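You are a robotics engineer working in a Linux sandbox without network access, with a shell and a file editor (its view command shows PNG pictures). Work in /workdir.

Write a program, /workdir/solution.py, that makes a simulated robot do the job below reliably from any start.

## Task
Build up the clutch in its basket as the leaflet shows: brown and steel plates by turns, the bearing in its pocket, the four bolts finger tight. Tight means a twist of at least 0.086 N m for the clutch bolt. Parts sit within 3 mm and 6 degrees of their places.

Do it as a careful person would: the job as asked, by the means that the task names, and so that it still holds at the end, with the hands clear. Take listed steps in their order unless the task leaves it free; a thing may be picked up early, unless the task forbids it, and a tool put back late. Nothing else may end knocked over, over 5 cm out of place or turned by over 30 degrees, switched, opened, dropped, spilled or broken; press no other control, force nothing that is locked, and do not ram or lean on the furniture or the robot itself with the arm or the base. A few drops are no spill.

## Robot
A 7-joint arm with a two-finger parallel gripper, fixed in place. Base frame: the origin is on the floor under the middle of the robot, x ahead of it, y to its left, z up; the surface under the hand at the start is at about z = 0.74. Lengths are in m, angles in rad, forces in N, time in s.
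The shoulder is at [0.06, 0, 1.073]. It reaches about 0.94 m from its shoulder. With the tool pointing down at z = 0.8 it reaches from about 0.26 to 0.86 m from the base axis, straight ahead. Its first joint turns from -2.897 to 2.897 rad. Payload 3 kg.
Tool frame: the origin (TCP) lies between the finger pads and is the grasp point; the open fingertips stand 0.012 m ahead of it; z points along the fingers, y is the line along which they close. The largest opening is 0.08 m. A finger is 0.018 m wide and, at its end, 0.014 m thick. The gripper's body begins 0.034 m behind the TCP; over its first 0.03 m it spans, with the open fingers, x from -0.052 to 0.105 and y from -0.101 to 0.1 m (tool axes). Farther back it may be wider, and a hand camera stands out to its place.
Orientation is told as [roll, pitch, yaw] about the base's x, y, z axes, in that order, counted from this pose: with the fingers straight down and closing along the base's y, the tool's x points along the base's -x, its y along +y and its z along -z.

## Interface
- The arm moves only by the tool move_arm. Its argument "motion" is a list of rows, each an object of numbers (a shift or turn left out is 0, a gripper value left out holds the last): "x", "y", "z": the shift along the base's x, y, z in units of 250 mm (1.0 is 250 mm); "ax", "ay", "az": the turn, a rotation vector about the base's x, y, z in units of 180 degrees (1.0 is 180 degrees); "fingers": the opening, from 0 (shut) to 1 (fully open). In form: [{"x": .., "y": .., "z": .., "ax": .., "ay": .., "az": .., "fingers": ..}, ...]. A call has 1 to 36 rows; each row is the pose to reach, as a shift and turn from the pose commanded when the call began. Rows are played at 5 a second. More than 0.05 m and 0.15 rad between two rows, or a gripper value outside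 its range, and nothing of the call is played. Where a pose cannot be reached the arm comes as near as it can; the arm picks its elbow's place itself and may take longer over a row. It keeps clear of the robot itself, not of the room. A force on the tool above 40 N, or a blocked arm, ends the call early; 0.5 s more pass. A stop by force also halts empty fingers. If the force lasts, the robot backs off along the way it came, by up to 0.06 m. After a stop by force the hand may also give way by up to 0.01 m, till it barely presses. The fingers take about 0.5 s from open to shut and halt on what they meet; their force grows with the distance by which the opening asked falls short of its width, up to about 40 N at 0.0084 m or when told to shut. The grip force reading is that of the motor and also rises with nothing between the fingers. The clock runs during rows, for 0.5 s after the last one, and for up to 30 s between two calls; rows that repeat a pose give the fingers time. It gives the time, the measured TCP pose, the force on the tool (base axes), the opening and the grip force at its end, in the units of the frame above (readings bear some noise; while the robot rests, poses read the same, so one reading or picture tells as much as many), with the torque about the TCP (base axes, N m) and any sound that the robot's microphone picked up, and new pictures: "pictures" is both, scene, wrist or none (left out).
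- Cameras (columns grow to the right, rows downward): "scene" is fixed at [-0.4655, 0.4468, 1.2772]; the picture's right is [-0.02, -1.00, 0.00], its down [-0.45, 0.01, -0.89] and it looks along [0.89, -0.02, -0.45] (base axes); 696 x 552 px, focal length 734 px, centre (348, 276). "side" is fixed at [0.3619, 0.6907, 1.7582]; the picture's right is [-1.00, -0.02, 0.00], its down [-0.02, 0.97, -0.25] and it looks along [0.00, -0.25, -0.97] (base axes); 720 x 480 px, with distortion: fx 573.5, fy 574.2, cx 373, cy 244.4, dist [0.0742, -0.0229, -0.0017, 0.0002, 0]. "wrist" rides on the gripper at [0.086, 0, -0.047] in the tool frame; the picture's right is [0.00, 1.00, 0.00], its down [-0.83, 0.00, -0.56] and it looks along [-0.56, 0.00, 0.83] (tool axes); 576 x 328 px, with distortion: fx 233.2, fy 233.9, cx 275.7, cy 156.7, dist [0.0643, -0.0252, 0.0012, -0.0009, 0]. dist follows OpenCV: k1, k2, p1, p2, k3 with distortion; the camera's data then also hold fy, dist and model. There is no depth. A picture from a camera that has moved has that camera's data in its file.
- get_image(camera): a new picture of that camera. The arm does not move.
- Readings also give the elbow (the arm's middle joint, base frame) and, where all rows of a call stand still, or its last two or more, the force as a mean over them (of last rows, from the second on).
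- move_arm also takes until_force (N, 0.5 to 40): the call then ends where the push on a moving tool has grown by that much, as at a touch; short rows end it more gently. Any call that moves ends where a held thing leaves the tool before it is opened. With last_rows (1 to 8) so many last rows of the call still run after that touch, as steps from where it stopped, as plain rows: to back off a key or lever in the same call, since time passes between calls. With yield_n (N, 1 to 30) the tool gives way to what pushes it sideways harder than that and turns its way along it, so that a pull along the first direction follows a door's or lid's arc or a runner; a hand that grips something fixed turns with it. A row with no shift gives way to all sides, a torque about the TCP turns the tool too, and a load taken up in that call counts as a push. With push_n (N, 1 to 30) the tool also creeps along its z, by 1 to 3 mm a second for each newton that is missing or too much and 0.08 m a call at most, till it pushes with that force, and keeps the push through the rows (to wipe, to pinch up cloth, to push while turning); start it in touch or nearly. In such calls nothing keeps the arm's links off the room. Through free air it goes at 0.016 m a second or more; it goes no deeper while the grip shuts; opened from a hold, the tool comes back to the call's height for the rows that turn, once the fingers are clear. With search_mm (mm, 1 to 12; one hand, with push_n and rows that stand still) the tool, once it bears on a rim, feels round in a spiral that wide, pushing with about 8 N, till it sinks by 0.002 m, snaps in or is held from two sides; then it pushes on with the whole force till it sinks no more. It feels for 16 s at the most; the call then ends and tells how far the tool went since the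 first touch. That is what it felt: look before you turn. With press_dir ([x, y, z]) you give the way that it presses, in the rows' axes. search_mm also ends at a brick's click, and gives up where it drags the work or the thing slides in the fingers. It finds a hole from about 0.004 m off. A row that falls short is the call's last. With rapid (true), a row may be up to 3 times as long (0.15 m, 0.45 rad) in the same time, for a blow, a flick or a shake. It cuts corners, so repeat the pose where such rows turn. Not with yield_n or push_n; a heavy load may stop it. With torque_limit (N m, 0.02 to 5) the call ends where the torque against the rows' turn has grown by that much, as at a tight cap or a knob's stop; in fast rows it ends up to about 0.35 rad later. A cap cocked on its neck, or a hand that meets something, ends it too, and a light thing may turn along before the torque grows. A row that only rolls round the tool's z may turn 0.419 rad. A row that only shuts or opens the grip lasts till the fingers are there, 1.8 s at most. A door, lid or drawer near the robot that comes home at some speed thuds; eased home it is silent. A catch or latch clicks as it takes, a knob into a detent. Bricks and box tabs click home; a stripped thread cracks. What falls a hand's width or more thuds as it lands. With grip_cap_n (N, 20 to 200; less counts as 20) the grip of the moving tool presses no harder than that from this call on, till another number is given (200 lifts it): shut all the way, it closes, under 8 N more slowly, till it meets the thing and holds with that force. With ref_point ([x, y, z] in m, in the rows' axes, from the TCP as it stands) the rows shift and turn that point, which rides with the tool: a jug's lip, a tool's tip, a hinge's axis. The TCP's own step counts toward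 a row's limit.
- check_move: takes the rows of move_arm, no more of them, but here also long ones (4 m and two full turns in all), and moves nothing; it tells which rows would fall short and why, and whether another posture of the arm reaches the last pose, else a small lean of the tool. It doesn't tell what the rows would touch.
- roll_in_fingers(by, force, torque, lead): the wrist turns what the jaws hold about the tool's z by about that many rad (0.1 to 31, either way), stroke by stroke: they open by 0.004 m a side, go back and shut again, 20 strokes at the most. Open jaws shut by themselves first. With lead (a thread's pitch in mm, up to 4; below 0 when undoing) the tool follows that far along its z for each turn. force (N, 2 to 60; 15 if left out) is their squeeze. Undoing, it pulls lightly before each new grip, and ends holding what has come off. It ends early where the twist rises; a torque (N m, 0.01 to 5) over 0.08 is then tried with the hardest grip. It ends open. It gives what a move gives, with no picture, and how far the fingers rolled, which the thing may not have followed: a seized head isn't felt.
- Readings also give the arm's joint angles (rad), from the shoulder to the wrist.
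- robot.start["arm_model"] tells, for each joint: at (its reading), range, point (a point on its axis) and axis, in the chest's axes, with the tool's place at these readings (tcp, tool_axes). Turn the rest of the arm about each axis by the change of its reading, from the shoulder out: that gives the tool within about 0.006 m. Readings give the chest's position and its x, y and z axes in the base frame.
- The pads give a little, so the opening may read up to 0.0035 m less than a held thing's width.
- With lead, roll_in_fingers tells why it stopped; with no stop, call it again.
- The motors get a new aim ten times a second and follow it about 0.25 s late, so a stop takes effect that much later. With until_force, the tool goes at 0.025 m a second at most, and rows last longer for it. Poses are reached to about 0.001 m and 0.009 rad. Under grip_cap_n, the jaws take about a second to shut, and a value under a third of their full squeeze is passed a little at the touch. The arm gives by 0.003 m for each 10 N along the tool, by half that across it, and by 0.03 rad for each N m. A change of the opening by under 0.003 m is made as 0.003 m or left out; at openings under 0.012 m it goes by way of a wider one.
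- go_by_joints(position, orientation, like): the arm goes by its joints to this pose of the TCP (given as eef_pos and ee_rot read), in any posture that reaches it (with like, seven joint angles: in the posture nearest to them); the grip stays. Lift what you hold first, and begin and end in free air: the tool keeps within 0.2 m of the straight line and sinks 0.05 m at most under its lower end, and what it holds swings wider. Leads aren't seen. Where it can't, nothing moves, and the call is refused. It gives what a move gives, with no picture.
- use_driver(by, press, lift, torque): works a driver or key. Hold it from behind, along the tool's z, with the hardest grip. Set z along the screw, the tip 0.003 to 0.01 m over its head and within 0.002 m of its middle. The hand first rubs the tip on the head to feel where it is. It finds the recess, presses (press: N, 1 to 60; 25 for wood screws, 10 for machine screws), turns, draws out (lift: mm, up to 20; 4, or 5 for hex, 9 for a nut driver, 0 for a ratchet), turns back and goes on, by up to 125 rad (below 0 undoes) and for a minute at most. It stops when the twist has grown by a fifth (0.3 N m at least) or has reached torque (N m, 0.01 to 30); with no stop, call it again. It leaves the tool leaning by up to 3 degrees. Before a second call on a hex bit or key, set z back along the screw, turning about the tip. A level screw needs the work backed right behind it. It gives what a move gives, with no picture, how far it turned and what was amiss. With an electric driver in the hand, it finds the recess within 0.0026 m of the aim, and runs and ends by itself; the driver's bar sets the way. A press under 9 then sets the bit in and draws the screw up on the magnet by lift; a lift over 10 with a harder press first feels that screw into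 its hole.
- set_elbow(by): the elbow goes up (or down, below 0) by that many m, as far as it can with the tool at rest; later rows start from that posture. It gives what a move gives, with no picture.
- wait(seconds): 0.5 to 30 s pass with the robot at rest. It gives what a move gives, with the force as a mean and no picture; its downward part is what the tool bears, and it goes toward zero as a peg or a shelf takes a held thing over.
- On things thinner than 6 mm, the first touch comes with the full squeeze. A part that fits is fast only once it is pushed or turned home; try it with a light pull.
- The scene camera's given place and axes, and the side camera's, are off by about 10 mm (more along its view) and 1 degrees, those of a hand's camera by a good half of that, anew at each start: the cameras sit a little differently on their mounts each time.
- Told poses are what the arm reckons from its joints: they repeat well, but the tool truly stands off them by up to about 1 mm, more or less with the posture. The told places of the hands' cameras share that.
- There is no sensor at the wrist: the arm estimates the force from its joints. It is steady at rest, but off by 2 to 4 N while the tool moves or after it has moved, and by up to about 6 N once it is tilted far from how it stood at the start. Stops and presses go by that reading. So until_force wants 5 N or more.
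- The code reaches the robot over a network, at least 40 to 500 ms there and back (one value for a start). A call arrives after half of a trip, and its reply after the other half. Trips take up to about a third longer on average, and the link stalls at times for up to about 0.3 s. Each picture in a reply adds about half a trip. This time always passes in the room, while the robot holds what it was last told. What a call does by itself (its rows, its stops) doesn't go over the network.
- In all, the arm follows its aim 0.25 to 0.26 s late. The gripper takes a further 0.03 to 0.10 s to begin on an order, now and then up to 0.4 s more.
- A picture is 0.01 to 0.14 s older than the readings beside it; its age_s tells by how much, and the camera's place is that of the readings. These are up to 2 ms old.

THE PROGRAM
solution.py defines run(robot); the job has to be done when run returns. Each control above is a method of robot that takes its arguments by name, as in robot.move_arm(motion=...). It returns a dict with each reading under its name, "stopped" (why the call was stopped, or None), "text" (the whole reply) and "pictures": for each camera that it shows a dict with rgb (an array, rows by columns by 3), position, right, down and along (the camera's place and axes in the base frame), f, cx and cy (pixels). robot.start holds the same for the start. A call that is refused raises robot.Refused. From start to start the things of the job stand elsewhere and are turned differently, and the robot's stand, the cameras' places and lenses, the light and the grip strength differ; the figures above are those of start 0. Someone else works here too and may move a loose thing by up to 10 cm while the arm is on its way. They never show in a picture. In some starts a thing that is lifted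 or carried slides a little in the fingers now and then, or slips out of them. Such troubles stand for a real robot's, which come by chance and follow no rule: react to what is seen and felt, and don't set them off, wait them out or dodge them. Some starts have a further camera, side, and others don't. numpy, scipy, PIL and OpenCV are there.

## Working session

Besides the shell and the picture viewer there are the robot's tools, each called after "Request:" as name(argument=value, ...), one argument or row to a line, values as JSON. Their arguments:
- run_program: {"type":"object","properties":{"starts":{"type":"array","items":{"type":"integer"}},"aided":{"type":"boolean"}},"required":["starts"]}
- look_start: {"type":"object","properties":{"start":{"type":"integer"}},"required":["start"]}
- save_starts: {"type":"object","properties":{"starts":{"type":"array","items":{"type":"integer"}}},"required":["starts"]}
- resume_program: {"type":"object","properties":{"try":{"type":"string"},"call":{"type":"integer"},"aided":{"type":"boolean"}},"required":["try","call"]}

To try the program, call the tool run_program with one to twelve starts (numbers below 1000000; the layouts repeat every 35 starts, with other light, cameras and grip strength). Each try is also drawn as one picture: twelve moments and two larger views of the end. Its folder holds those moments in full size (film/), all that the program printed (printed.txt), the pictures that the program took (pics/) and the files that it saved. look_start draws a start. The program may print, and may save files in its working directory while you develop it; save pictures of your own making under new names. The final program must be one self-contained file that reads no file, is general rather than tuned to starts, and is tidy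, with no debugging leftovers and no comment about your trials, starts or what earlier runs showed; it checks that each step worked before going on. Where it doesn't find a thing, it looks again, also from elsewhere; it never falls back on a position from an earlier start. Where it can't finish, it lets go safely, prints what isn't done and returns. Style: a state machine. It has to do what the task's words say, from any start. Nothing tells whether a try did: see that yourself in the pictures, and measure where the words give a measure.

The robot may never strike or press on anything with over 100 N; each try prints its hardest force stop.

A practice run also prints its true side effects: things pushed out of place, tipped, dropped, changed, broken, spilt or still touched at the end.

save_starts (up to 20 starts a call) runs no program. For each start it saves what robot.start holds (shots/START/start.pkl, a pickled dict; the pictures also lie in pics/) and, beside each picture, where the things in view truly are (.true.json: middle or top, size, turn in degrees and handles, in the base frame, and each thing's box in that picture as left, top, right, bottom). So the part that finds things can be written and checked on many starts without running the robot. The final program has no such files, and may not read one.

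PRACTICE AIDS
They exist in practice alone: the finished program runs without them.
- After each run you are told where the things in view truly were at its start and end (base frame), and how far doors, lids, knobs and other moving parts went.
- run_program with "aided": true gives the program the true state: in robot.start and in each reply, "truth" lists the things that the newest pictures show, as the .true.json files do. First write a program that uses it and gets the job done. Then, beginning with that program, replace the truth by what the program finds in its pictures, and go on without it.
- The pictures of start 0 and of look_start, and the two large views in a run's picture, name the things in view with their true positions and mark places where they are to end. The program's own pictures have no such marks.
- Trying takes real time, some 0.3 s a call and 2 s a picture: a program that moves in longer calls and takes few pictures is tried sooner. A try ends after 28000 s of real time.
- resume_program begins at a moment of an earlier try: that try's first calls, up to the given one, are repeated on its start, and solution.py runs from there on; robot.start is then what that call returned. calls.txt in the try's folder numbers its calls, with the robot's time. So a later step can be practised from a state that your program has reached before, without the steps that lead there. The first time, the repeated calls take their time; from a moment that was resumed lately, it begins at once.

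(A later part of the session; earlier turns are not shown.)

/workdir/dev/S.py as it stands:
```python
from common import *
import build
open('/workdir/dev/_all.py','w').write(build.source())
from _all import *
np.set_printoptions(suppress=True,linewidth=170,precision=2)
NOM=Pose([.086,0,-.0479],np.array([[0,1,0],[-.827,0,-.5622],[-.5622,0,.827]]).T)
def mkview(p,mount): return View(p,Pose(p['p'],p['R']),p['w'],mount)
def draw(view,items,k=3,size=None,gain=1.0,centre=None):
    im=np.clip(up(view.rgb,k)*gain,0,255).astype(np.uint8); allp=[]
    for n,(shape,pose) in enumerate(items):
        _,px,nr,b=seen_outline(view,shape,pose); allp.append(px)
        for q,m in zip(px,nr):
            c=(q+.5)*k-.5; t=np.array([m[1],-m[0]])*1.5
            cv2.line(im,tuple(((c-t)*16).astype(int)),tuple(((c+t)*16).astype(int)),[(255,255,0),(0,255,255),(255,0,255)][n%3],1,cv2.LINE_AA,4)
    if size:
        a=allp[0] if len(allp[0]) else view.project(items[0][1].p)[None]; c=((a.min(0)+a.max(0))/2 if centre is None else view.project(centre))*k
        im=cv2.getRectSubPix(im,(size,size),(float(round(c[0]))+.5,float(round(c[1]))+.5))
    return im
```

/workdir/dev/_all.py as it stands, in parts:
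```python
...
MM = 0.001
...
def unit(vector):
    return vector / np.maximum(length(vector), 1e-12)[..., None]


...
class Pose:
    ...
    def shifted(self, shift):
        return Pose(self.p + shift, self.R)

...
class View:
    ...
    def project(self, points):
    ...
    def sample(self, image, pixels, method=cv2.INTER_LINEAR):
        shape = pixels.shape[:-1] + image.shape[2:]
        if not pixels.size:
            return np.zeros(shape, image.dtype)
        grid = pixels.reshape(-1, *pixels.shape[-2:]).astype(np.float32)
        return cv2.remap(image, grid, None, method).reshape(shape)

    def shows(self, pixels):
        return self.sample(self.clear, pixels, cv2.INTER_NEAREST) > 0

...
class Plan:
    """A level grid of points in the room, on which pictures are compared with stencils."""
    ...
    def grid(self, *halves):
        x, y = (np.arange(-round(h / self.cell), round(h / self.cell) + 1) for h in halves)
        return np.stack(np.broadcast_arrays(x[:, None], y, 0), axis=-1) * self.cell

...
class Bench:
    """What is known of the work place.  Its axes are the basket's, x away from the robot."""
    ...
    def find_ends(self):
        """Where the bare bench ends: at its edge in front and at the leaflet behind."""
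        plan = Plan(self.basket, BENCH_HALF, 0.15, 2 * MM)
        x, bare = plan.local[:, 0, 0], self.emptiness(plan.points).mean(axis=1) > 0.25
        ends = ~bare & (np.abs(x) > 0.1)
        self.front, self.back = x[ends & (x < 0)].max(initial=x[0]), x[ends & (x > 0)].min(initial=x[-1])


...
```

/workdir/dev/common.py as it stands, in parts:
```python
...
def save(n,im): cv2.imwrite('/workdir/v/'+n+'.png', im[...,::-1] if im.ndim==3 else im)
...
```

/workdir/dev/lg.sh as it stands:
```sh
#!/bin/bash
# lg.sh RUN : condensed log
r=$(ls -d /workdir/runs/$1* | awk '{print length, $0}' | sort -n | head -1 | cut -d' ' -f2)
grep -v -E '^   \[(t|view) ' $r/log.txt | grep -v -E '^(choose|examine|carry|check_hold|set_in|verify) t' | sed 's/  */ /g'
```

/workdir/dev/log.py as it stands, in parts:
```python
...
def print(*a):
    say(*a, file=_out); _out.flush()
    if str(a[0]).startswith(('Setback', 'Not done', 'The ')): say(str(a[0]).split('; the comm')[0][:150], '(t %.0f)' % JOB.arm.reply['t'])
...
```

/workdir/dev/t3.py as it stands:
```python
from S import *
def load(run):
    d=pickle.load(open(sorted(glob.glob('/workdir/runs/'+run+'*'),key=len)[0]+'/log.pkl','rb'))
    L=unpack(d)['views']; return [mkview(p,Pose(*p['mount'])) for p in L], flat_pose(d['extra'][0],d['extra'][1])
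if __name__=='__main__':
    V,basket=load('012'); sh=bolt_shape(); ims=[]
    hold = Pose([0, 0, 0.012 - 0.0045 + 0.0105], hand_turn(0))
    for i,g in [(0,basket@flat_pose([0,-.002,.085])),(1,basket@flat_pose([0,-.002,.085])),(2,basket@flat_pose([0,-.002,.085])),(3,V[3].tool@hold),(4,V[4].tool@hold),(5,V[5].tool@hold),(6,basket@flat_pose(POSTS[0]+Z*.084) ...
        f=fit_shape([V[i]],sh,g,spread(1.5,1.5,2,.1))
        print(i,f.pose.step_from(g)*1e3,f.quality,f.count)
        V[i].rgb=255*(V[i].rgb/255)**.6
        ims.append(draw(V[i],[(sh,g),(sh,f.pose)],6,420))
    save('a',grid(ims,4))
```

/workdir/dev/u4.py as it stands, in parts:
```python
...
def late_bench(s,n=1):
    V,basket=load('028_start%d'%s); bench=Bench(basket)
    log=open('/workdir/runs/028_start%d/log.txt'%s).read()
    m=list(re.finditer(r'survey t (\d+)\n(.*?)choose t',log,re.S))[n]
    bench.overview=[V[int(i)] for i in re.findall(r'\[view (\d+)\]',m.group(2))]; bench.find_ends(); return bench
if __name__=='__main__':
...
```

Request:
run_program(
  starts=[16,17,19,20,21,22,23,25,26,28,29,30],
  aided=true,
)

```text
start 16: the program ran to its end; ended at 1861 s after 1127 calls; force stops 0; side effects: cl lifter on the floor; picture: runs/029_start16/film.png
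truly, at the start (base frame, m): friction plate middle [0.387, 0.448, 0.752], turned -45.0 degrees; steel plate middle [0.531, 0.271, 0.751], turned -48.0 degrees; friction plate middle [0.237, 0.614, 0.752], turned -45.0 degrees; steel plate middle [0.632, 0.373, 0.751], turned -50.0 degrees; friction plate middle [0.325, 0.7, 0.752], turned -45.0 degrees; steel plate middle [0.719, 0.453, 0.751], turned -44.0 degrees; friction plate middle [0.419, 0.794, 0.752], turned -45.0 degrees; pressure plate middle [0.565, 0.661, 0.749], turned -52.0 degrees; clutch spring middle [0.341, 0.593, 0.752], turned -148.0 degrees; clutch spring middle [0.378, 0.563, 0.752], turned 19.0 degrees; clutch spring middle [0.654, 0.608, 0.752], turned -132.0 degrees; clutch spring middle [0.409, 0.598, 0.752], turned 122.0 degrees; lifter plate middle [0.292, 0.51, 0.753], turned -48.0 degrees; release bearing middle [0.499, 0.38, 0.745], turned 62.0 degrees; clutch bolt middle [0.503, 0.44, 0.748], turned 174.0 degrees; clutch bolt middle [0.572, 0.524, 0.748], turned -179.0 degrees
truly, at the end (base frame, m): 
Setback: dropped for a test (t 600)
Setback: the lifter plate does not sit in its place (t 616)
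Setback: dropped for a test (t 737)
Setback: the lifter plate does not sit in its place (t 756)
Setback: dropped for a test (t 839)
Setback: the lifter plate does not sit in its place (t 854)
Setback: the lifter plate is not where it was (t 981)
Setback: no lifter plate is in sight (t 1064)
Setback: no lifter plate is in sight (t 1155)
Setback: no lifter plate is in sight (t 1239)
Setback: no lifter plate is in sight (t 1333)
Setback: no lifter plate is in sight (t 1418)
Setback: no lifter plate is in sight (t 1509)
Setback: no lifter plate is in sight (t 1601)
Setback: no lifter plate is in sight (t 1688)
Setback: no lifter plate is in sight (t 1772)
Setback: no lifter plate is in sight (t 1858)
Not done: (t 1861)

start 17: the program ran to its end; ended at 486 s after 229 calls; force stops 0; side effects: none; picture: runs/029_start17/film.png
truly, at the start (base frame, m): friction plate middle [0.235, 0.365, 0.752], turned -37.0 degrees; steel plate middle [0.373, 0.215, 0.747], turned -38.0 degrees; friction plate middle [0.09, 0.535, 0.752], turned -45.0 degrees; steel plate middle [0.499, 0.313, 0.751], turned -43.0 degrees; friction plate middle [0.184, 0.629, 0.752], turned -45.0 degrees; steel plate middle [0.615, 0.418, 0.749], turned -44.0 degrees; friction plate middle [0.278, 0.723, 0.752], turned -45.0 degrees; pressure plate middle [0.467, 0.594, 0.749], turned -47.0 degrees; clutch spring middle [0.376, 0.616, 0.752], turned -70.0 degrees; clutch spring middle [0.232, 0.507, 0.752], turned -138.0 degrees; clutch spring middle [0.399, 0.708, 0.752], turned -45.0 degrees; clutch spring middle [0.425, 0.675, 0.752], turned -55.0 degrees; lifter plate middle [0.15, 0.445, 0.752], turned -57.0 degrees; release bearing middle [0.335, 0.323, 0.745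], turned -107.0 degrees; clutch bolt middle [0.36, 0.384, 0.748], turned 55.0 degrees; clutch bolt middle [0.409, 0.418, 0.748], turned 96.0 degrees
truly, at the end (base frame, m): friction plate middle [0.35, 0.482, 0.767], turned -45.0 degrees; steel plate middle [0.299, 0.609, 0.741], turned -38.0 degrees; friction plate middle [0.35, 0.482, 0.773], turned -45.0 degrees; steel plate middle [0.35, 0.482, 0.77], turned -45.0 degrees; friction plate middle [0.349, 0.482, 0.778], turned -45.0 degrees; steel plate middle [0.351, 0.482, 0.775], turned 45.0 degrees; friction plate middle [0.278, 0.723, 0.752], turned -45.0 degrees; pressure plate middle [0.467, 0.594, 0.749], turned -47.0 degrees; clutch spring middle [0.376, 0.616, 0.752], turned -70.0 degrees; clutch spring middle [0.232, 0.507, 0.752], turned -138.0 degrees; clutch spring middle [0.399, 0.708, 0.752], turned -45.0 degrees; clutch spring middle [0.425, 0.675, 0.752], turned -55.0 degrees; lifter plate middle [0.15, 0.445, 0.752], turned -57.0 degrees; release bearing middle [0.335, 0.323, 0.745], turned -107.0 degrees; clutch bolt middle [0.36, 0.384, 0.748], turned 55.0 degrees; clutch bolt middle [0.409, 0.418, 0.748], turned 96.0 degrees
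Setback: the steel plate is not under the hand (t 322)
Setback: no steel plate is in sight (t 478)
Traceback (most recent call last):
  File "solution.py", line 1940, in run
    job.run()
    ~~~~~~~^^
  File "solution.py", line 1549, in run
    state = state()
  File "solution.py", line 1986, in _wrapped
    try: return _f(self)
                ~~^^^^^^
  File "solution.py", line 1788, in verify
    self.todo.remove(self.seat)
    ~~~~~~~~~~~~~~~~^^^^^^^^^^^
ValueError: list.remove(x): x not in list

start 19: the program ran to its end; ended at 2264 s after 1226 calls; force stops 0; side effects: none; picture: runs/029_start19/film.png
truly, at the start (base frame, m): friction plate middle [0.543, 0.136, 0.752], turned -85.0 degrees; steel plate middle [0.549, -0.08, 0.751], turned -88.0 degrees; friction plate middle [0.536, 0.352, 0.752], turned -92.0 degrees; steel plate middle [0.67, -0.079, 0.751], turned -87.0 degrees; friction plate middle [0.675, 0.365, 0.752], turned -90.0 degrees; steel plate middle [0.844, -0.102, 0.747], turned -104.0 degrees; friction plate middle [0.81, 0.362, 0.752], turned -91.0 degrees; pressure plate middle [0.841, 0.111, 0.749], turned 152.0 degrees; clutch spring middle [0.803, 0.223, 0.752], turned 51.0 degrees; clutch spring middle [0.818, 0.012, 0.752], turned 61.0 degrees; clutch spring middle [0.729, 0.243, 0.752], turned 27.0 degrees; clutch spring middle [0.883, 0.227, 0.752], turned -145.0 degrees; lifter plate middle [0.545, 0.251, 0.753], turned -88.0 degrees; release bearing middle [0.494, 0.027, 0.745], turned 69.0 degrees; clutch bolt middle [0.551, 0.035, 0.748], turned -14.0 degrees; clutch bolt middle [0.692, 0.065, 0.748], turned 174.0 degrees
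truly, at the end (base frame, m): friction plate middle [0.688, 0.143, 0.767], turned 0.0 degrees; steel plate middle [0.688, 0.143, 0.77], turned -91.0 degrees; friction plate middle [0.687, 0.144, 0.772], turned -45.0 degrees; steel plate middle [0.688, 0.143, 0.775], turned -90.0 degrees; friction plate middle [0.688, 0.144, 0.777], turned -90.0 degrees; steel plate middle [0.688, 0.143, 0.78], turned -45.0 degrees; friction plate middle [0.688, 0.143, 0.783], turned -90.0 degrees; pressure plate middle [0.688, 0.143, 0.794], turned -90.0 degrees; clutch spring middle [0.67, 0.126, 0.801], turned 51.0 degrees; clutch spring middle [0.706, 0.161, 0.801], turned 87.0 degrees; clutch spring middle [0.67, 0.161, 0.801], turned 56.0 degrees; clutch spring middle [0.706, 0.125, 0.801], turned 94.0 degrees; lifter plate middle [0.688, 0.143, 0.816], turned 180.0 degrees; release bearing middle [0.669, 0.132, 0.824], turned -84.0 degrees; clutch bolt middle [0.484, -0.03, 0.748], turned -88.0 degrees; clutch bolt middle [0.692, 0.065, 0.748], turned 174.0 degrees
Setback: dropped for a test (t 762)
Setback: the lifter plate does not sit in its place (t 783)
Setback: dropped for a test (t 914)
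Setback: the lifter plate does not sit in its place (t 935)
Setback: the fingers missed the lifter plate (t 986)
Setback: dropped for a test (t 1077)
Setback: the lifter plate does not sit in its place (t 1096)
Setback: dropped for a test (t 1267)
Setback: the lifter plate does not sit in its place (t 1285)
Setback: dropped for a test (t 1401)
Setback: the bearing does not sit in its place (t 1420)
Setback: the bearing cannot be reached (t 1446)
Setback: dropped for a test (t 1540)
Setback: the bearing does not sit in its place (t 1558)
Setback: the bearing cannot be reached (t 1585)
Setback: dropped for a test (t 1688)
Setback: the bearing does not sit in its place (t 1707)
Setback: the bearing cannot be reached (t 1734)
Setback: no bearing is in sight (t 1795)
Setback: the bearing cannot be reached (t 1824)
Setback: no bearing is in sight (t 1887)
Setback: the bearing cannot be reached (t 1917)
Setback: no bearing is in sight (t 1981)
Setback: the bearing cannot be reached (t 2010)
Setback: no bearing is in sight (t 2076)
Setback: no bearing is in sight (t 2166)
Setback: the bearing cannot be reached (t 2195)
Setback: no bearing is in sight (t 2260)
Not done: (t 2264)

start 20: the program ran to its end; ended at 1055 s after 671 calls; force stops 1, the hardest at 40 N; side effects: none; picture: runs/029_start20/film.png
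truly, at the start (base frame, m): friction plate middle [0.189, 0.412, 0.75], turned -45.0 degrees; steel plate middle [0.391, 0.207, 0.748], turned -45.0 degrees; friction plate middle [0.054, 0.571, 0.752], turned -45.0 degrees; steel plate middle [0.461, 0.308, 0.751], turned -40.0 degrees; friction plate middle [0.199, 0.629, 0.748], turned -49.0 degrees; steel plate middle [0.591, 0.436, 0.747], turned -47.0 degrees; friction plate middle [0.252, 0.762, 0.752], turned -51.0 degrees; pressure plate middle [0.415, 0.588, 0.749], turned -73.0 degrees; clutch spring middle [0.063, 0.456, 0.752], turned 147.0 degrees; clutch spring middle [0.452, 0.444, 0.752], turned -153.0 degrees; clutch spring middle [0.321, 0.683, 0.752], turned -136.0 degrees; clutch spring middle [0.286, 0.599, 0.752], turned 147.0 degrees; lifter plate middle [0.13, 0.489, 0.753], turned -45.0 degrees; release bearing middle [0.27, 0.35, 0.745], turned -169.0 degrees; clutch bolt middle [0.32, 0.369, 0.748], turned -42.0 degrees; clutch bolt middle [0.392, 0.425, 0.755], turned -45.0 degrees
truly, at the end (base frame, m): friction plate middle [0.314, 0.518, 0.772], turned -45.0 degrees; steel plate middle [0.314, 0.517, 0.775], turned -45.0 degrees; friction plate middle [0.315, 0.517, 0.767], turned -45.0 degrees; steel plate middle [0.314, 0.517, 0.77], turned 45.0 degrees; friction plate middle [0.315, 0.518, 0.783], turned -90.0 degrees; steel plate middle [0.314, 0.517, 0.78], turned 45.0 degrees; friction plate middle [0.314, 0.517, 0.777], turned -45.0 degrees; pressure plate middle [0.315, 0.517, 0.794], turned -135.0 degrees; clutch spring middle [0.289, 0.517, 0.802], turned 31.0 degrees; clutch spring middle [0.315, 0.541, 0.801], turned 178.0 degrees; clutch spring middle [0.34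, 0.517, 0.801], turned -151.0 degrees; clutch spring middle [0.314, 0.492, 0.801], turned 131.0 degrees; lifter plate middle [0.289, 0.517, 0.801], turned 56.0 degrees; release bearing middle [0.27, 0.35, 0.745], turned -169.0 degrees; clutch bolt middle [0.328, 0.304, 0.748], turned 58.0 degrees; clutch bolt middle [0.392, 0.425, 0.755], turned -45.0 degrees
Setback: dropped for a test (t 533)
Setback: the lifter plate does not sit in its place (t 548)
Setback: no lifter plate is in sight (t 628)
Setback: no lifter plate is in sight (t 706)
Setback: the hand was stopped on its way up: stopped in row 3: the force on the tool passed its limit at 40 N (the readings are from after the stop) (t 755)
Setback: the lifter plate is not where it was (t 773)
Setback: the lifter plate cannot be reached (t 795)
Setback: no lifter plate is in sight (t 852)
Setback: the lifter plate cannot be reached (t 876)
Setback: no lifter plate is in sight (t 930)
Setback: the lifter plate cannot be reached (t 952)
Setback: no lifter plate is in sight (t 1012)
Setback: the lifter plate cannot be reached (t 1037)
Not done: (t 1055)

start 21: the program ran to its end; ended at 2414 s after 1538 calls; force stops 0; side effects: cl bearing on the floor; picture: runs/029_start21/film.png
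truly, at the start (base frame, m): friction plate middle [0.494, 0.275, 0.752], turned -49.0 degrees; steel plate middle [0.663, 0.081, 0.747], turned -43.0 degrees; friction plate middle [0.337, 0.429, 0.752], turned -45.0 degrees; steel plate middle [0.747, 0.201, 0.751], turned -39.0 degrees; friction plate middle [0.425, 0.51, 0.752], turned -45.0 degrees; steel plate middle [0.854, 0.306, 0.749], turned -44.0 degrees; friction plate middle [0.525, 0.617, 0.752], turned -45.0 degrees; pressure plate middle [0.704, 0.458, 0.749], turned -43.0 degrees; clutch spring middle [0.616, 0.513, 0.752], turned -2.0 degrees; clutch spring middle [0.538, 0.49, 0.752], turned -48.0 degrees; clutch spring middle [0.613, 0.575, 0.752], turned -62.0 degrees; clutch spring middle [0.488, 0.402, 0.752], turned 98.0 degrees; lifter plate middle [0.403, 0.338, 0.753], turned -46.0 degrees; release bearing middle [0.595, 0.158, 0.745], turned -38.0 degrees; clutch bolt middle [0.555, 0.188, 0.748], turned 97.0 degrees; clutch bolt middle [0.652, 0.211, 0.748], turned -135.0 degrees
truly, at the end (base frame, m): friction plate middle [0.598, 0.375, 0.772], turned -45.0 degrees; steel plate middle [0.597, 0.376, 0.775], turned -135.0 degrees; friction plate middle [0.598, 0.375, 0.767], turned -136.0 degrees; steel plate middle [0.598, 0.376, 0.77], turned -135.0 degrees; friction plate middle [0.597, 0.375, 0.777], turned -134.0 degrees; steel plate middle [0.598, 0.375, 0.78], turned -180.0 degrees; friction plate middle [0.598, 0.375, 0.783], turned -135.0 degrees; pressure plate middle [0.597, 0.375, 0.794], turned 135.0 degrees; clutch spring middle [0.597, 0.35, 0.801], turned -48.0 degrees; clutch spring middle [0.597, 0.4, 0.801], turned -62.0 degrees; clutch spring middle [0.622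, 0.376, 0.801], turned -77.0 degrees; clutch spring middle [0.573, 0.375, 0.801], turned 56.0 degrees; lifter plate middle [0.598, 0.375, 0.816], turned 135.0 degrees; release bearing middle [-0.917, 1.538, 0.013], turned 139.0 degrees; clutch bolt middle [0.555, 0.188, 0.748], turned 97.0 degrees; clutch bolt middle [0.729, 0.263, 0.748], turned -135.0 degrees
Setback: dropped for a test (t 594)
Setback: the lifter plate does not sit in its place (t 609)
Setback: the arm was stopped on its way: stopped in row 15: the held thing left the tool (t 773)
Setback: dropped for a test (t 1272)
Setback: the lifter plate does not sit in its place (t 1287)
Setback: the lifter plate is not where it was (t 1454)
Setback: dropped for a test (t 1596)
Setback: the lifter plate does not sit in its place (t 1610)
Setback: the fingers do not get at the lifter plate (t 1714)
Setback: the fingers do not get at the lifter plate (t 1780)
Setback: dropped for a test (t 1894)
Setback: the lifter plate does not sit in its place (t 1909)
Setback: dropped for a test (t 1991)
Setback: the bearing does not sit in its place (t 2006)
Setback: the bearing cannot be reached (t 2026)
Setback: no bearing is in sight (t 2076)
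Setback: the bearing cannot be reached (t 2099)
Setback: no bearing is in sight (t 2150)
Setback: the bearing cannot be reached (t 2174)
Setback: no bearing is in sight (t 2227)
Setback: the bearing cannot be reached (t 2251)
Setback: no bearing is in sight (t 2305)
Setback: the bearing cannot be reached (t 2329)
Setback: no bearing is in sight (t 2380)
Setback: the bearing cannot be reached (t 2404)
Not done: (t 2414)

start 22: the program ran to its end; ended at 3487 s after 1858 calls; force stops 0; side effects: none; picture: runs/029_start22/film.png
truly, at the start (base frame, m): friction plate middle [0.203, 0.398, 0.752], turned -49.0 degrees; steel plate middle [0.387, 0.233, 0.751], turned -46.0 degrees; friction plate middle [0.042, 0.551, 0.751], turned -45.0 degrees; steel plate middle [0.462, 0.335, 0.751], turned -44.0 degrees; friction plate middle [0.136, 0.653, 0.752], turned -46.0 degrees; steel plate middle [0.569, 0.453, 0.75], turned -41.0 degrees; friction plate middle [0.243, 0.759, 0.752], turned -45.0 degrees; pressure plate middle [0.345, 0.639, 0.749], turned -107.0 degrees; clutch spring middle [0.087, 0.454, 0.752], turned -114.0 degrees; clutch spring middle [0.346, 0.32, 0.752], turned -179.0 degrees; clutch spring middle [0.413, 0.569, 0.752], turned 150.0 degrees; clutch spring middle [0.154, 0.55, 0.752], turned -69.0 degrees; lifter plate middle [0.13, 0.491, 0.753], turned -48.0 degrees; release bearing middle [0.286, 0.274, 0.745], turned 138.0 degrees; clutch bolt middle [0.324, 0.396, 0.748], turned 163.0 degrees; clutch bolt middle [0.358, 0.451, 0.748], turned 101.0 degrees
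truly, at the end (base frame, m): friction plate middle [0.315, 0.517, 0.767], turned -45.0 degrees; steel plate middle [0.315, 0.517, 0.77], turned 45.0 degrees; friction plate middle [0.314, 0.517, 0.777], turned -45.0 degrees; steel plate middle [0.315, 0.517, 0.775], turned -45.0 degrees; friction plate middle [0.315, 0.517, 0.772], turned -45.0 degrees; steel plate middle [0.315, 0.517, 0.78], turned -45.0 degrees; friction plate middle [0.314, 0.517, 0.783], turned -45.0 degrees; pressure plate middle [0.315, 0.517, 0.794], turned 135.0 degrees; clutch spring middle [0.29, 0.518, 0.801], turned -145.0 degrees; clutch spring middle [0.315, 0.493, 0.801], turned -179.0 degrees; clutch spring middle [0.341, 0.517, 0.801], turned 150.0 degrees; clutch spring middle [0.314, 0.543, 0.801], turned -86.0 degrees; lifter plate middle [0.315, 0.517, 0.816], turned -45.0 degrees; release bearing middle [0.343, 0.404, 0.752], turned 149.0 degrees; clutch bolt middle [0.324, 0.395, 0.748], turned 158.0 degrees; clutch bolt middle [0.358, 0.451, 0.748], turned 101.0 degrees
Setback: the brown plate has slipped out of the fingers (t 287)
Setback: the spring is not where it was (t 723)
Setback: dropped for a test (t 830)
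Setback: the lifter plate does not sit in its place (t 849)
Setback: the lifter plate is not where it was (t 1130)
Setback: dropped for a test (t 1250)
Setback: the lifter plate does not sit in its place (t 1272)
Setback: no lifter plate is in sight (t 1368)
Setback: no lifter plate is in sight (t 1474)
Setback: no lifter plate is in sight (t 1577)
Setback: dropped for a test (t 1724)
Setback: the lifter plate does not sit in its place (t 1743)
Setback: dropped for a test (t 1948)
Setback: the lifter plate does not sit in its place (t 1967)
Setback: the lifter plate cannot be reached (t 1995)
Setback: the lifter plate cannot be reached (t 2088)
Setback: the lifter plate cannot be reached (t 2159)
Setback: the lifter plate cannot be reached (t 2235)
Setback: the lifter plate cannot be reached (t 2307)
Setback: the lifter plate cannot be reached (t 2382)
Setback: the lifter plate cannot be reached (t 2454)
Setback: the lifter plate cannot be reached (t 2530)
Setback: the lifter plate cannot be reached (t 2601)
Setback: the lifter plate cannot be reached (t 2676)
Setback: dropped for a test (t 2891)
Setback: the bearing does not sit in its place (t 2912)
Setback: the bearing cannot be reached (t 2939)
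Setback: no bearing is in sight (t 3004)
Setback: no bearing is in sight (t 3100)
Setback: the bearing cannot be reached (t 3131)
Setback: no bearing is in sight (t 3193)
Setback: the bearing cannot be reached (t 3225)
Setback: no bearing is in sight (t 3288)
Setback: the bearing cannot be reached (t 3319)
Setback: no bearing is in sight (t 3383)
Setback: the bearing cannot be reached (t 3416)
Setback: no bearing is in sight (t 3482)
Not done: (t 3487)

start 23: the program ran to its end; ended at 674 s after 439 calls; force stops 0; side effects: none; picture: runs/029_start23/film.png
truly, at the start (base frame, m): friction plate middle [0.325, 0.298, 0.752], turned -52.0 degrees; steel plate middle [0.483, 0.149, 0.751], turned -42.0 degrees; friction plate middle [0.166, 0.468, 0.752], turned -46.0 degrees; steel plate middle [0.566, 0.235, 0.751], turned -48.0 degrees; friction plate middle [0.255, 0.559, 0.752], turned -45.0 degrees; steel plate middle [0.686, 0.371, 0.748], turned -26.0 degrees; friction plate middle [0.398, 0.615, 0.748], turned -48.0 degrees; pressure plate middle [0.557, 0.5, 0.749], turned -44.0 degrees; clutch spring middle [0.464, 0.55, 0.752], turned -101.0 degrees; clutch spring middle [0.446, 0.226, 0.752], turned 44.0 degrees; clutch spring middle [0.332, 0.498, 0.752], turned -175.0 degrees; clutch spring middle [0.434, 0.528, 0.752], turned 53.0 degrees; lifter plate middle [0.207, 0.352, 0.749], turned -40.0 degrees; release bearing middle [0.373, 0.19, 0.745], turned -132.0 degrees; clutch bolt middle [0.417, 0.265, 0.748], turned 108.0 degrees; clutch bolt middle [0.449, 0.346, 0.749], turned -36.0 degrees
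truly, at the end (base frame, m): friction plate middle [0.421, 0.411, 0.767], turned 45.0 degrees; steel plate middle [0.421, 0.411, 0.77], turned -45.0 degrees; friction plate middle [0.42, 0.411, 0.772], turned -44.0 degrees; steel plate middle [0.421, 0.411, 0.775], turned -45.0 degrees; friction plate middle [0.421, 0.411, 0.777], turned -45.0 degrees; steel plate middle [0.421, 0.411, 0.78], turned 90.0 degrees; friction plate middle [0.421, 0.411, 0.783], turned -45.0 degrees; pressure plate middle [0.421, 0.411, 0.794], turned 44.0 degrees; clutch spring middle [0.446, 0.411, 0.801], turned -123.0 degrees; clutch spring middle [0.395, 0.411, 0.801], turned 45.0 degrees; clutch spring middle [0.421, 0.436, 0.801], turned 170.0 degrees; clutch spring middle [0.421, 0.386, 0.801], turned 98.0 degrees; lifter plate middle [0.421, 0.411, 0.816], turned 46.0 degrees; release bearing middle [0.421, 0.409, 0.823], turned -59.0 degrees; clutch bolt middle [0.42, 0.228, 0.748], turned 88.0 degrees; clutch bolt middle [0.449, 0.346, 0.749], turned -36.0 degrees
Setback: dropped for a test (t 513)
Setback: dropped for a test (t 547)
Setback: the bearing does not sit in its place (t 564)
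Setback: the bearing cannot be reached (t 584)
Setback: dropped for a test (t 665)
The clutch is built up and its bolts are tight. (t 674)

start 25: the program ran to its end; ended at 1387 s after 945 calls; force stops 0; side effects: none; picture: runs/029_start25/film.png
truly, at the start (base frame, m): friction plate middle [0.423, 0.342, 0.752], turned -45.0 degrees; steel plate middle [0.58, 0.17, 0.751], turned -45.0 degrees; friction plate middle [0.271, 0.498, 0.752], turned -47.0 degrees; steel plate middle [0.67, 0.27, 0.751], turned -45.0 degrees; friction plate middle [0.362, 0.597, 0.752], turned -47.0 degrees; steel plate middle [0.8, 0.364, 0.747], turned -43.0 degrees; friction plate middle [0.455, 0.688, 0.752], turned -45.0 degrees; pressure plate middle [0.605, 0.554, 0.749], turned 48.0 degrees; clutch spring middle [0.468, 0.574, 0.752], turned -79.0 degrees; clutch spring middle [0.396, 0.507, 0.752], turned 50.0 degrees; clutch spring middle [0.639, 0.481, 0.752], turned -179.0 degrees; clutch spring middle [0.526, 0.637, 0.752], turned -159.0 degrees; lifter plate middle [0.344, 0.42, 0.753], turned -46.0 degrees; release bearing middle [0.473, 0.259, 0.745], turned -11.0 degrees; clutch bolt middle [0.542, 0.254, 0.748], turned -77.0 degrees; clutch bolt middle [0.589, 0.367, 0.748], turned 57.0 degrees
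truly, at the end (base frame, m): friction plate middle [0.527, 0.446, 0.767], turned -45.0 degrees; steel plate middle [0.526, 0.446, 0.77], turned -135.0 degrees; friction plate middle [0.526, 0.446, 0.772], turned -135.0 degrees; steel plate middle [0.527, 0.446, 0.775], turned -135.0 degrees; friction plate middle [0.528, 0.446, 0.777], turned -135.0 degrees; steel plate middle [0.527, 0.446, 0.78], turned -90.0 degrees; friction plate middle [0.526, 0.446, 0.783], turned -135.0 degrees; pressure plate middle [0.527, 0.446, 0.794], turned -135.0 degrees; clutch spring middle [0.527, 0.471, 0.801], turned -79.0 degrees; clutch spring middle [0.501, 0.447, 0.801], turned 36.0 degrees; clutch spring middle [0.527, 0.422, 0.801], turned -164.0 degrees; clutch spring middle [0.553, 0.446, 0.801], turned -173.0 degrees; lifter plate middle [0.38, 0.395, 0.744], turned -26.0 degrees; release bearing middle [0.473, 0.259, 0.745], turned -11.0 degrees; clutch bolt middle [0.542, 0.254, 0.748], turned -77.0 degrees; clutch bolt middle [0.589, 0.367, 0.748], turned 57.0 degrees
Setback: dropped for a test (t 620)
Setback: the lifter plate does not sit in its place (t 635)
Setback: the fingers do not get at the lifter plate (t 740)
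Setback: the fingers do not get at the lifter plate (t 804)
Setback: the fingers do not get at the lifter plate (t 866)
Setback: the fingers do not get at the lifter plate (t 928)
Setback: the fingers do not get at the lifter plate (t 991)
Setback: the fingers do not get at the lifter plate (t 1060)
Setback: the fingers do not get at the lifter plate (t 1127)
Setback: the fingers do not get at the lifter plate (t 1192)
Setback: the fingers do not get at the lifter plate (t 1255)
Setback: the fingers do not get at the lifter plate (t 1319)
Setback: the fingers do not get at the lifter plate (t 1385)
Not done: (t 1387)

start 26: the program ran to its end; ended at 125 s after 73 calls; force stops 0; side effects: none; picture: runs/029_start26/film.png
truly, at the start (base frame, m): friction plate middle [0.262, 0.456, 0.752], turned -46.0 degrees; steel plate middle [0.399, 0.283, 0.751], turned -50.0 degrees; friction plate middle [0.088, 0.603, 0.752], turned -45.0 degrees; steel plate middle [0.497, 0.375, 0.751], turned -45.0 degrees; friction plate middle [0.187, 0.698, 0.752], turned -46.0 degrees; steel plate middle [0.595, 0.445, 0.751], turned -43.0 degrees; friction plate middle [0.326, 0.754, 0.747], turned -43.0 degrees; pressure plate middle [0.471, 0.618, 0.749], turned 139.0 degrees; clutch spring middle [0.354, 0.345, 0.752], turned -46.0 degrees; clutch spring middle [0.551, 0.571, 0.752], turned -138.0 degrees; clutch spring middle [0.265, 0.622, 0.752], turned -97.0 degrees; clutch spring middle [0.338, 0.649, 0.752], turned 12.0 degrees; lifter plate middle [0.168, 0.524, 0.753], turned -65.0 degrees; release bearing middle [0.297, 0.338, 0.745], turned 139.0 degrees; clutch bolt middle [0.331, 0.406, 0.748], turned 62.0 degrees; clutch bolt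 middle [0.383, 0.384, 0.748], turned -28.0 degrees
truly, at the end (base frame, m): friction plate middle [0.261, 0.457, 0.752], turned -46.0 degrees; steel plate middle [0.399, 0.283, 0.751], turned -50.0 degrees; friction plate middle [0.088, 0.603, 0.752], turned -45.0 degrees; steel plate middle [0.497, 0.375, 0.751], turned -45.0 degrees; friction plate middle [0.187, 0.698, 0.752], turned -46.0 degrees; steel plate middle [0.595, 0.445, 0.751], turned -43.0 degrees; friction plate middle [0.326, 0.754, 0.747], turned -43.0 degrees; pressure plate middle [0.471, 0.618, 0.749], turned 139.0 degrees; clutch spring middle [0.354, 0.345, 0.752], turned -46.0 degrees; clutch spring middle [0.551, 0.571, 0.752], turned -138.0 degrees; clutch spring middle [0.265, 0.622, 0.752], turned -97.0 degrees; clutch spring middle [0.338, 0.649, 0.752], turned 12.0 degrees; lifter plate middle [0.168, 0.524, 0.753], turned -65.0 degrees; release bearing middle [0.297, 0.338, 0.745], turned 139.0 degrees; clutch bolt middle [0.331, 0.406, 0.748], turned 62.0 degrees; clutch bolt middle [0.383, 0.384, 0.748], turned -28.0 degrees
Setback: there is no place to put the brown plate down (t 73)
Setback: there is no place to put the brown plate down (t 76)
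Setback: there is no place to put the brown plate down (t 79)
Setback: there is no place to put the brown plate down (t 82)
Setback: there is no place to put the brown plate down (t 84)
Setback: there is no place to put the brown plate down (t 87)
Setback: there is no place to put the brown plate down (t 90)
Setback: there is no place to put the brown plate down (t 93)
Setback: there is no place to put the brown plate down (t 96)
Setback: there is no place to put the brown plate down (t 98)
Setback: there is no place to put the brown plate down (t 101)
Setback: there is no place to put the brown plate down (t 104)
Setback: there is no place to put the brown plate down (t 107)
Not done: (t 125)

start 28: the program ran to its end; ended at 1702 s after 991 calls; force stops 0; side effects: none; picture: runs/029_start28/film.png
truly, at the start (base frame, m): friction plate middle [0.47, 0.372, 0.752], turned -47.0 degrees; steel plate middle [0.619, 0.216, 0.751], turned -48.0 degrees; friction plate middle [0.302, 0.535, 0.752], turned -45.0 degrees; steel plate middle [0.706, 0.305, 0.751], turned -45.0 degrees; friction plate middle [0.4, 0.636, 0.752], turned -45.0 degrees; steel plate middle [0.787, 0.422, 0.747], turned -50.0 degrees; friction plate middle [0.49, 0.723, 0.752], turned -45.0 degrees; pressure plate middle [0.66, 0.579, 0.749], turned -45.0 degrees; clutch spring middle [0.343, 0.393, 0.752], turned -81.0 degrees; clutch spring middle [0.673, 0.482, 0.752], turned -165.0 degrees; clutch spring middle [0.558, 0.34, 0.752], turned 6.0 degrees; clutch spring middle [0.454, 0.557, 0.752], turned -16.0 degrees; lifter plate middle [0.431, 0.483, 0.743], turned -69.0 degrees; release bearing middle [0.52, 0.298, 0.745], turned 55.0 degrees; clutch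 bolt middle [0.591, 0.315, 0.748], turned 96.0 degrees; clutch bolt middle [0.64, 0.39, 0.755], turned -45.0 degrees
truly, at the end (base frame, m): friction plate middle [0.562, 0.482, 0.767], turned -45.0 degrees; steel plate middle [0.562, 0.482, 0.77], turned -135.0 degrees; friction plate middle [0.562, 0.482, 0.772], turned -135.0 degrees; steel plate middle [0.562, 0.481, 0.775], turned -135.0 degrees; friction plate middle [0.562, 0.482, 0.777], turned -135.0 degrees; steel plate middle [0.562, 0.482, 0.78], turned 180.0 degrees; friction plate middle [0.562, 0.481, 0.783], turned -135.0 degrees; pressure plate middle [0.562, 0.481, 0.794], turned 135.0 degrees; clutch spring middle [0.536, 0.482, 0.801], turned -51.0 degrees; clutch spring middle [0.587, 0.481, 0.801], turned 150.0 degrees; clutch spring middle [0.562, 0.506, 0.801], turned 6.0 degrees; clutch spring middle [0.562, 0.456, 0.801], turned -31.0 degrees; lifter plate middle [0.506, 0.538, 0.767], turned 52.0 degrees; release bearing middle [0.52, 0.298, 0.745], turned 55.0 degrees; clutch bolt middle [0.591, 0.315, 0.748], turned 96.0 degrees; clutch bolt middle [0.64, 0.39, 0.755], turned -45.0 degrees
Setback: the fingers missed the brown plate (t 379)
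Setback: dropped for a test (t 710)
Setback: the lifter plate does not sit in its place (t 726)
Setback: the lifter plate is not where it was (t 920)
Setback: dropped for a test (t 1038)
Setback: the lifter plate does not sit in its place (t 1054)
Setback: the lifter plate is not under the hand (t 1094)
Setback: dropped for a test (t 1178)
Setback: the lifter plate does not sit in its place (t 1197)
Setback: the lifter plate cannot be reached (t 1219)
Setback: no lifter plate is in sight (t 1286)
Setback: the lifter plate cannot be reached (t 1313)
Setback: no lifter plate is in sight (t 1380)
Setback: the lifter plate cannot be reached (t 1406)
Setback: no lifter plate is in sight (t 1470)
Setback: the lifter plate cannot be reached (t 1498)
Setback: no lifter plate is in sight (t 1566)
Setback: the lifter plate cannot be reached (t 1591)
Setback: no lifter plate is in sight (t 1656)
Setback: the lifter plate cannot be reached (t 1682)
Not done: (t 1702)

start 29: the program ran to its end; ended at 2019 s after 1023 calls; force stops 0; side effects: none; picture: runs/029_start29/film.png
truly, at the start (base frame, m): friction plate middle [0.445, 0.411, 0.75], turned -45.0 degrees; steel plate middle [0.61, 0.247, 0.751], turned -45.0 degrees; friction plate middle [0.268, 0.566, 0.752], turned -45.0 degrees; steel plate middle [0.67, 0.341, 0.751], turned -45.0 degrees; friction plate middle [0.376, 0.656, 0.752], turned -42.0 degrees; steel plate middle [0.78, 0.416, 0.751], turned -46.0 degrees; friction plate middle [0.469, 0.747, 0.752], turned -45.0 degrees; pressure plate middle [0.604, 0.604, 0.749], turned 153.0 degrees; clutch spring middle [0.498, 0.642, 0.752], turned -128.0 degrees; clutch spring middle [0.386, 0.35, 0.752], turned -2.0 degrees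; clutch spring middle [0.644, 0.52, 0.752], turned -15.0 degrees; clutch spring middle [0.521, 0.674, 0.752], turned 117.0 degrees; lifter plate middle [0.331, 0.483, 0.753], turned -55.0 degrees; release bearing middle [0.479, 0.289, 0.745], turned 108.0 degrees; clutch bolt middle [0.575, 0.336, 0.748], turned -26.0 degrees; clutch bolt middle [0.615, 0.38, 0.748], turned -146.0 degrees
truly, at the end (base frame, m): friction plate middle [0.527, 0.517, 0.772], turned -45.0 degrees; steel plate middle [0.527, 0.517, 0.77], turned 45.0 degrees; friction plate middle [0.527, 0.517, 0.767], turned -45.0 degrees; steel plate middle [0.527, 0.517, 0.775], turned -45.0 degrees; friction plate middle [0.526, 0.518, 0.777], turned 45.0 degrees; steel plate middle [0.527, 0.517, 0.78], turned 0.0 degrees; friction plate middle [0.527, 0.517, 0.783], turned 0.0 degrees; pressure plate middle [0.527, 0.516, 0.794], turned 45.0 degrees; clutch spring middle [0.526, 0.542, 0.801], turned -113.0 degrees; clutch spring middle [0.502, 0.517, 0.801], turned 43.0 degrees; clutch spring middle [0.526, 0.492, 0.801], turned -60.0 degrees; clutch spring middle [0.552, 0.517, 0.801], turned 147.0 degrees; lifter plate middle [0.515, 0.511, 0.82], turned 29.0 degrees; release bearing middle [0.479, 0.289, 0.745], turned 108.0 degrees; clutch bolt middle [0.575, 0.336, 0.748], turned -26.0 degrees; clutch bolt middle [0.615, 0.38, 0.748], turned -146.0 degrees
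Setback: the fingers missed the brown plate (t 186)
Setback: dropped for a test (t 872)
Setback: the lifter plate does not sit in its place (t 890)
Setback: no lifter plate is in sight (t 990)
Setback: no lifter plate is in sight (t 1088)
Setback: no lifter plate is in sight (t 1188)
Setback: no lifter plate is in sight (t 1291)
Setback: no lifter plate is in sight (t 1394)
Setback: no lifter plate is in sight (t 1496)
Setback: no lifter plate is in sight (t 1602)
Setback: no lifter plate is in sight (t 1705)
Setback: no lifter plate is in sight (t 1810)
Setback: no lifter plate is in sight (t 1910)
Setback: no lifter plate is in sight (t 2015)
Not done: (t 2019)

start 30: the program ran to its end; ended at 1486 s after 902 calls; force stops 0; side effects: none; picture: runs/029_start30/film.png
truly, at the start (base frame, m): friction plate middle [0.541, 0.047, 0.752], turned -91.0 degrees; steel plate middle [0.52, -0.136, 0.748], turned -92.0 degrees; friction plate middle [0.542, 0.265, 0.752], turned -90.0 degrees; steel plate middle [0.665, -0.183, 0.751], turned -90.0 degrees; friction plate middle [0.681, 0.265, 0.752], turned -88.0 degrees; steel plate middle [0.802, -0.178, 0.751], turned -93.0 degrees; friction plate middle [0.808, 0.265, 0.752], turned -90.0 degrees; pressure plate middle [0.811, -0.006, 0.749], turned 0.0 degrees; clutch spring middle [0.851, 0.15, 0.752], turned 106.0 degrees; clutch spring middle [0.691, 0.167, 0.752], turned 164.0 degrees; clutch spring middle [0.712, -0.098, 0.752], turned 86.0 degrees; clutch spring middle [0.598, -0.079, 0.752], turned -32.0 degrees; lifter plate middle [0.505, 0.153, 0.75], turned -84.0 degrees; release bearing middle [0.548, -0.042, 0.745], turned 161.0 degrees; clutch bolt middle [0.613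, -0.034, 0.748], turned 142.0 degrees; clutch bolt middle [0.678, -0.077, 0.755], turned -90.0 degrees
truly, at the end (base frame, m): friction plate middle [0.688, 0.043, 0.767], turned 0.0 degrees; steel plate middle [0.688, 0.043, 0.77], turned -90.0 degrees; friction plate middle [0.688, 0.043, 0.772], turned -90.0 degrees; steel plate middle [0.688, 0.043, 0.775], turned -90.0 degrees; friction plate middle [0.688, 0.043, 0.777], turned -90.0 degrees; steel plate middle [0.688, 0.043, 0.78], turned -90.0 degrees; friction plate middle [0.688, 0.043, 0.783], turned -90.0 degrees; pressure plate middle [0.688, 0.043, 0.794], turned -90.0 degrees; clutch spring middle [0.706, 0.026, 0.801], turned 91.0 degrees; clutch spring middle [0.706, 0.061, 0.801], turned 150.0 degrees; clutch spring middle [0.67, 0.025, 0.801], turned -64.0 degrees; clutch spring middle [0.671, 0.06, 0.801], turned -2.0 degrees; lifter plate middle [0.687, 0.043, 0.816], turned -180.0 degrees; release bearing middle [0.668, 0.031, 0.824], turned -160.0 degrees; clutch bolt middle [0.613, -0.034, 0.748], turned 142.0 degrees; clutch bolt middle [0.678, -0.077, 0.755], turned -90.0 degrees
Setback: dropped for a test (t 631)
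Setback: the lifter plate does not sit in its place (t 647)
Setback: dropped for a test (t 772)
Setback: the lifter plate does not sit in its place (t 790)
Setback: dropped for a test (t 840)
Setback: the lifter plate does not sit in its place (t 858)
Setback: dropped for a test (t 910)
Setback: the lifter plate does not sit in its place (t 928)
Setback: dropped for a test (t 1018)
Setback: the bearing does not sit in its place (t 1034)
Setback: the bearing cannot be reached (t 1057)
Setback: no bearing is in sight (t 1111)
Setback: the bearing cannot be reached (t 1138)
Setback: no bearing is in sight (t 1197)
Setback: the bearing cannot be reached (t 1226)
Setback: no bearing is in sight (t 1280)
Setback: the bearing cannot be reached (t 1306)
Setback: no bearing is in sight (t 1366)
Setback: the bearing cannot be reached (t 1394)
Setback: no bearing is in sight (t 1448)
Setback: the bearing cannot be reached (t 1475)
Not done: (t 1486)
```

```bash
cd /workdir/dev; ./lg.sh 029_start17 | grep -A200 'not under the hand' | grep -v 'release at\|off by\|hold same\|in hand\|part at\|face ' | cut -c1-150 | head -50; grep -n '\[view' ../runs/029_start17/log.txt | tail -22 | tr '\n' ' '; echo; ./lg.sh 029_start26 | head -24 | cut -c1-170
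```

```text
Setback: the steel plate is not under the hand
recover t 322
survey t 326
 measure steel plate q 0.89 at [ 53.7 126.05 2.2 ] tilt 0.2
 measure steel plate q 0.77 at [ 179.38 -244.64 7.01] tilt 7.1
 measure steel plate q 0.46 at [162.15 -3.84 4.68] tilt 0.2
 measure steel plate q 0.13 at [ 201.94 -170. 11.75] tilt 0.1
 measure steel plate q 0.07 at [-217.17 -209.11 1.8 ] tilt 0.0
 measure steel plate q 0.65 at [ 179.47 -244.67 6.87] tilt 7.0
 measure steel plate q 0.15 at [-13.06 165.93 12.27] tilt 0.2
 measure steel plate q 0.87 at [ 53.73 125.79 2.27] tilt 0.2
 TRUTH examine steel plate [ 0. 0. 30.] tilt 0
plan t 370
 measure steel plate q 0.89 at [ 179.47 -244.67 7.64] tilt 7.3
 TRUTH examine steel plate [ 0. 0. 30.] tilt 0
plan t 384
 rack 0.38 at [ 107.36 -227.62 0. ] yaw -3
 grasp cost 1.34 own 0.67 final True twist 9 lean 7 r 734 yaw 0 room 26 obstruction 0.00 tips 1.9
pick t 384
 hover q 0.85 n 151 moved [-0.21 0.15 0.06 0.45 0.15 1.34]
 truly steel plate off [-0.38 -0.05 0.15] tilt 0 thought 0
 seated q 0.68 n 126 off [ 1.13 0.43 -0.37 -0.57 0.51 -2.27]
 measure brown plate q 0.76 at [119.99 221.47 13.17] tilt 0.6
 measure brown plate q 0.74 at [-12.93 221.83 12.91] tilt 0.5
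 measure brown plate q 0.09 at [ 96.68 -204.28 12.6 ] tilt 0.1
 measure brown plate q 0.12 at [ 97.65 -203.96 12.26] tilt 0.2
 measure brown plate q 0.16 at [ -24.43 -287.03 12.89] tilt 0.2
 measure brown plate q 0.18 at [-107. 208.85 13.14] tilt 0.2
 measure brown plate q 0.18 at [-64.91 277.13 13. ] tilt 0.2
 measure brown plate q 0.81 at [-12.68 221.63 13.45] tilt 0.1
plan t 438
 rack 0.55 at [-86.92 221.72 0. ] yaw -0
 grasp cost 0.37 own 0.00 final True twist 56 lean 0 r 641 yaw 90 room 31 obstruction 0.00 tips 7.9
pick t 438
 hover q 0.73 n 142 moved [ 0.09 -0.17 0.02 0.21 1.66 0.12]
 truly brown plate off [-1.46 0.16 0.41] tilt 0 thought 0
 seated q 0.75 n 100 off [-0.24 0.04 -0.45 1.31 2.19 -0.76]
Setback: no steel plate is in sight
recover t 478
 seated q 0.74 n 101 off [-0.11 0. -0.51 1.17 1.72 -0.78]
 TRUTH verify steel plate [ 0. 0. 30.] tilt 0
 TRUTH verify steel plate [ 1. -0. 35.] tilt 0
Traceback (most recent call last):
 File "solution.py", line 1940, in run
 job.run()
 ~~~~~~~^^
 File "solution.py", line 1549, in run
 state = state()
 File "solution.py", line 1986, in _wrapped
 try: return _f(self)
220:   [view 41] 227:   [view 42] 229:   [view 43] 231:   [view 44] 233:   [view 45] 235:   [view 46] 237:   [view 47] 248:   [view 48] 250:   [view 49] 257:   [view 50] 259:   [view 51] 267:   [view 52] 276:   [view 53] 278:   [view 54] 290:   [view 55] 303:   [view 56] 305:   [view 57] 312:   [view 58] 322:   [view 59] 324:   [view 60] 336:   [view 61] 345:   [view 62] 
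find_basket t 0
survey t 26
 measure brown plate q 0.81 at [126.07 159.39 8.6 ] tilt 7.5
 measure brown plate q 0.72 at [-129.63 -5.39 12.48] tilt 0.6
 measure brown plate q 0.77 at [-12.33 218.63 12.8 ] tilt 0.4
 measure brown plate q 0.78 at [-149.43 220.97 12.14] tilt 0.7
 measure brown plate q 0.23 at [ 62.67 207.53 3.03] tilt 0.1
 measure brown plate q 0.17 at [111.39 208.59 2.9 ] tilt 0.0
 measure brown plate q 0.17 at [-59.3 274.39 3.04] tilt 0.0
 measure brown plate q 0.81 at [-129.87 -5.83 13.04] tilt 0.1
plan t 55
 rack 0.35 at [-146.84 -1.61 0. ] yaw -90
 grasp cost 4.16 own 1.05 final False twist -22 lean 30 r 500 yaw -1 room 31 obstruction 0.00 tips 7.5
pick t 55
 hover q 0.74 n 127 moved [-0.6 -0.24 0.1 1.44 -2.41 -0.24]
put_down t 73
Setback: there is no place to put the brown plate down
recover t 73
put_down t 76
Setback: there is no place to put the brown plate down
recover t 76
put_down t 79
Setback: there is no place to put the brown plate down
recover t 79
```

```bash
cd /workdir/dev; cat > top.py <<'E'
# top.py RUN:nth_survey ... : top-down mosaic of surveys
from t3 import *
import re,sys
_c={}
def loadc(run):
    if run not in _c: _c[run]=load(run)
    return _c[run]
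def survey_bench(run,n):
    V,basket=loadc(run); bench=Bench(basket)
    log=open('/workdir/runs/%s/log.txt'%run).read()
    m=list(re.finditer(r'survey t (\d+)\n(.*?)(choose|recover) t',log,re.S))[n]
    idx=[int(i) for i in re.findall(r'\[view (\d+)\]',m.group(2))]
    bench.overview=[V[i] for i in idx]; bench.find_ends(); bench.idx=idx; return bench
def mosaic(bench,cell=1*MM):
    plan=Plan(bench.basket.shifted(Z*.008),.27,.3,cell); acc=0;W=0
    for v in bench.overview:
        px=v.project(plan.points); seen=v.shows(px)
        w=seen*(unit(v.camera.p-plan.points)[...,2].clip(0)**24)+1e-20
        acc=acc+v.sample(v.smooth,px)*w[...,None]*(95/np.exp(v.reference[1]));W=W+w
    return np.clip(acc/W[...,None],0,255).astype(np.uint8)[::-1,::-1].copy()
if __name__=='__main__':
    ims=[]
    for a in sys.argv[1:]:
        run,n=a.split(':'); b=survey_bench(run,int(n)); print(a,b.idx); im=mosaic(b); cv2.putText(im,a,(3,18),0,.6,(255,255,0),2); ims.append(im)
    save('a',grid(ims,min(3,len(ims))))
E
python3 top.py 029_start17:0 029_start17:1 029_start26:0
```

```text
029_start17:0 [7, 8, 9, 10, 11, 12]
029_start17:1 [42, 43, 44, 45, 46, 47]
029_start26:0 [7, 8, 9, 10, 11, 12]
```

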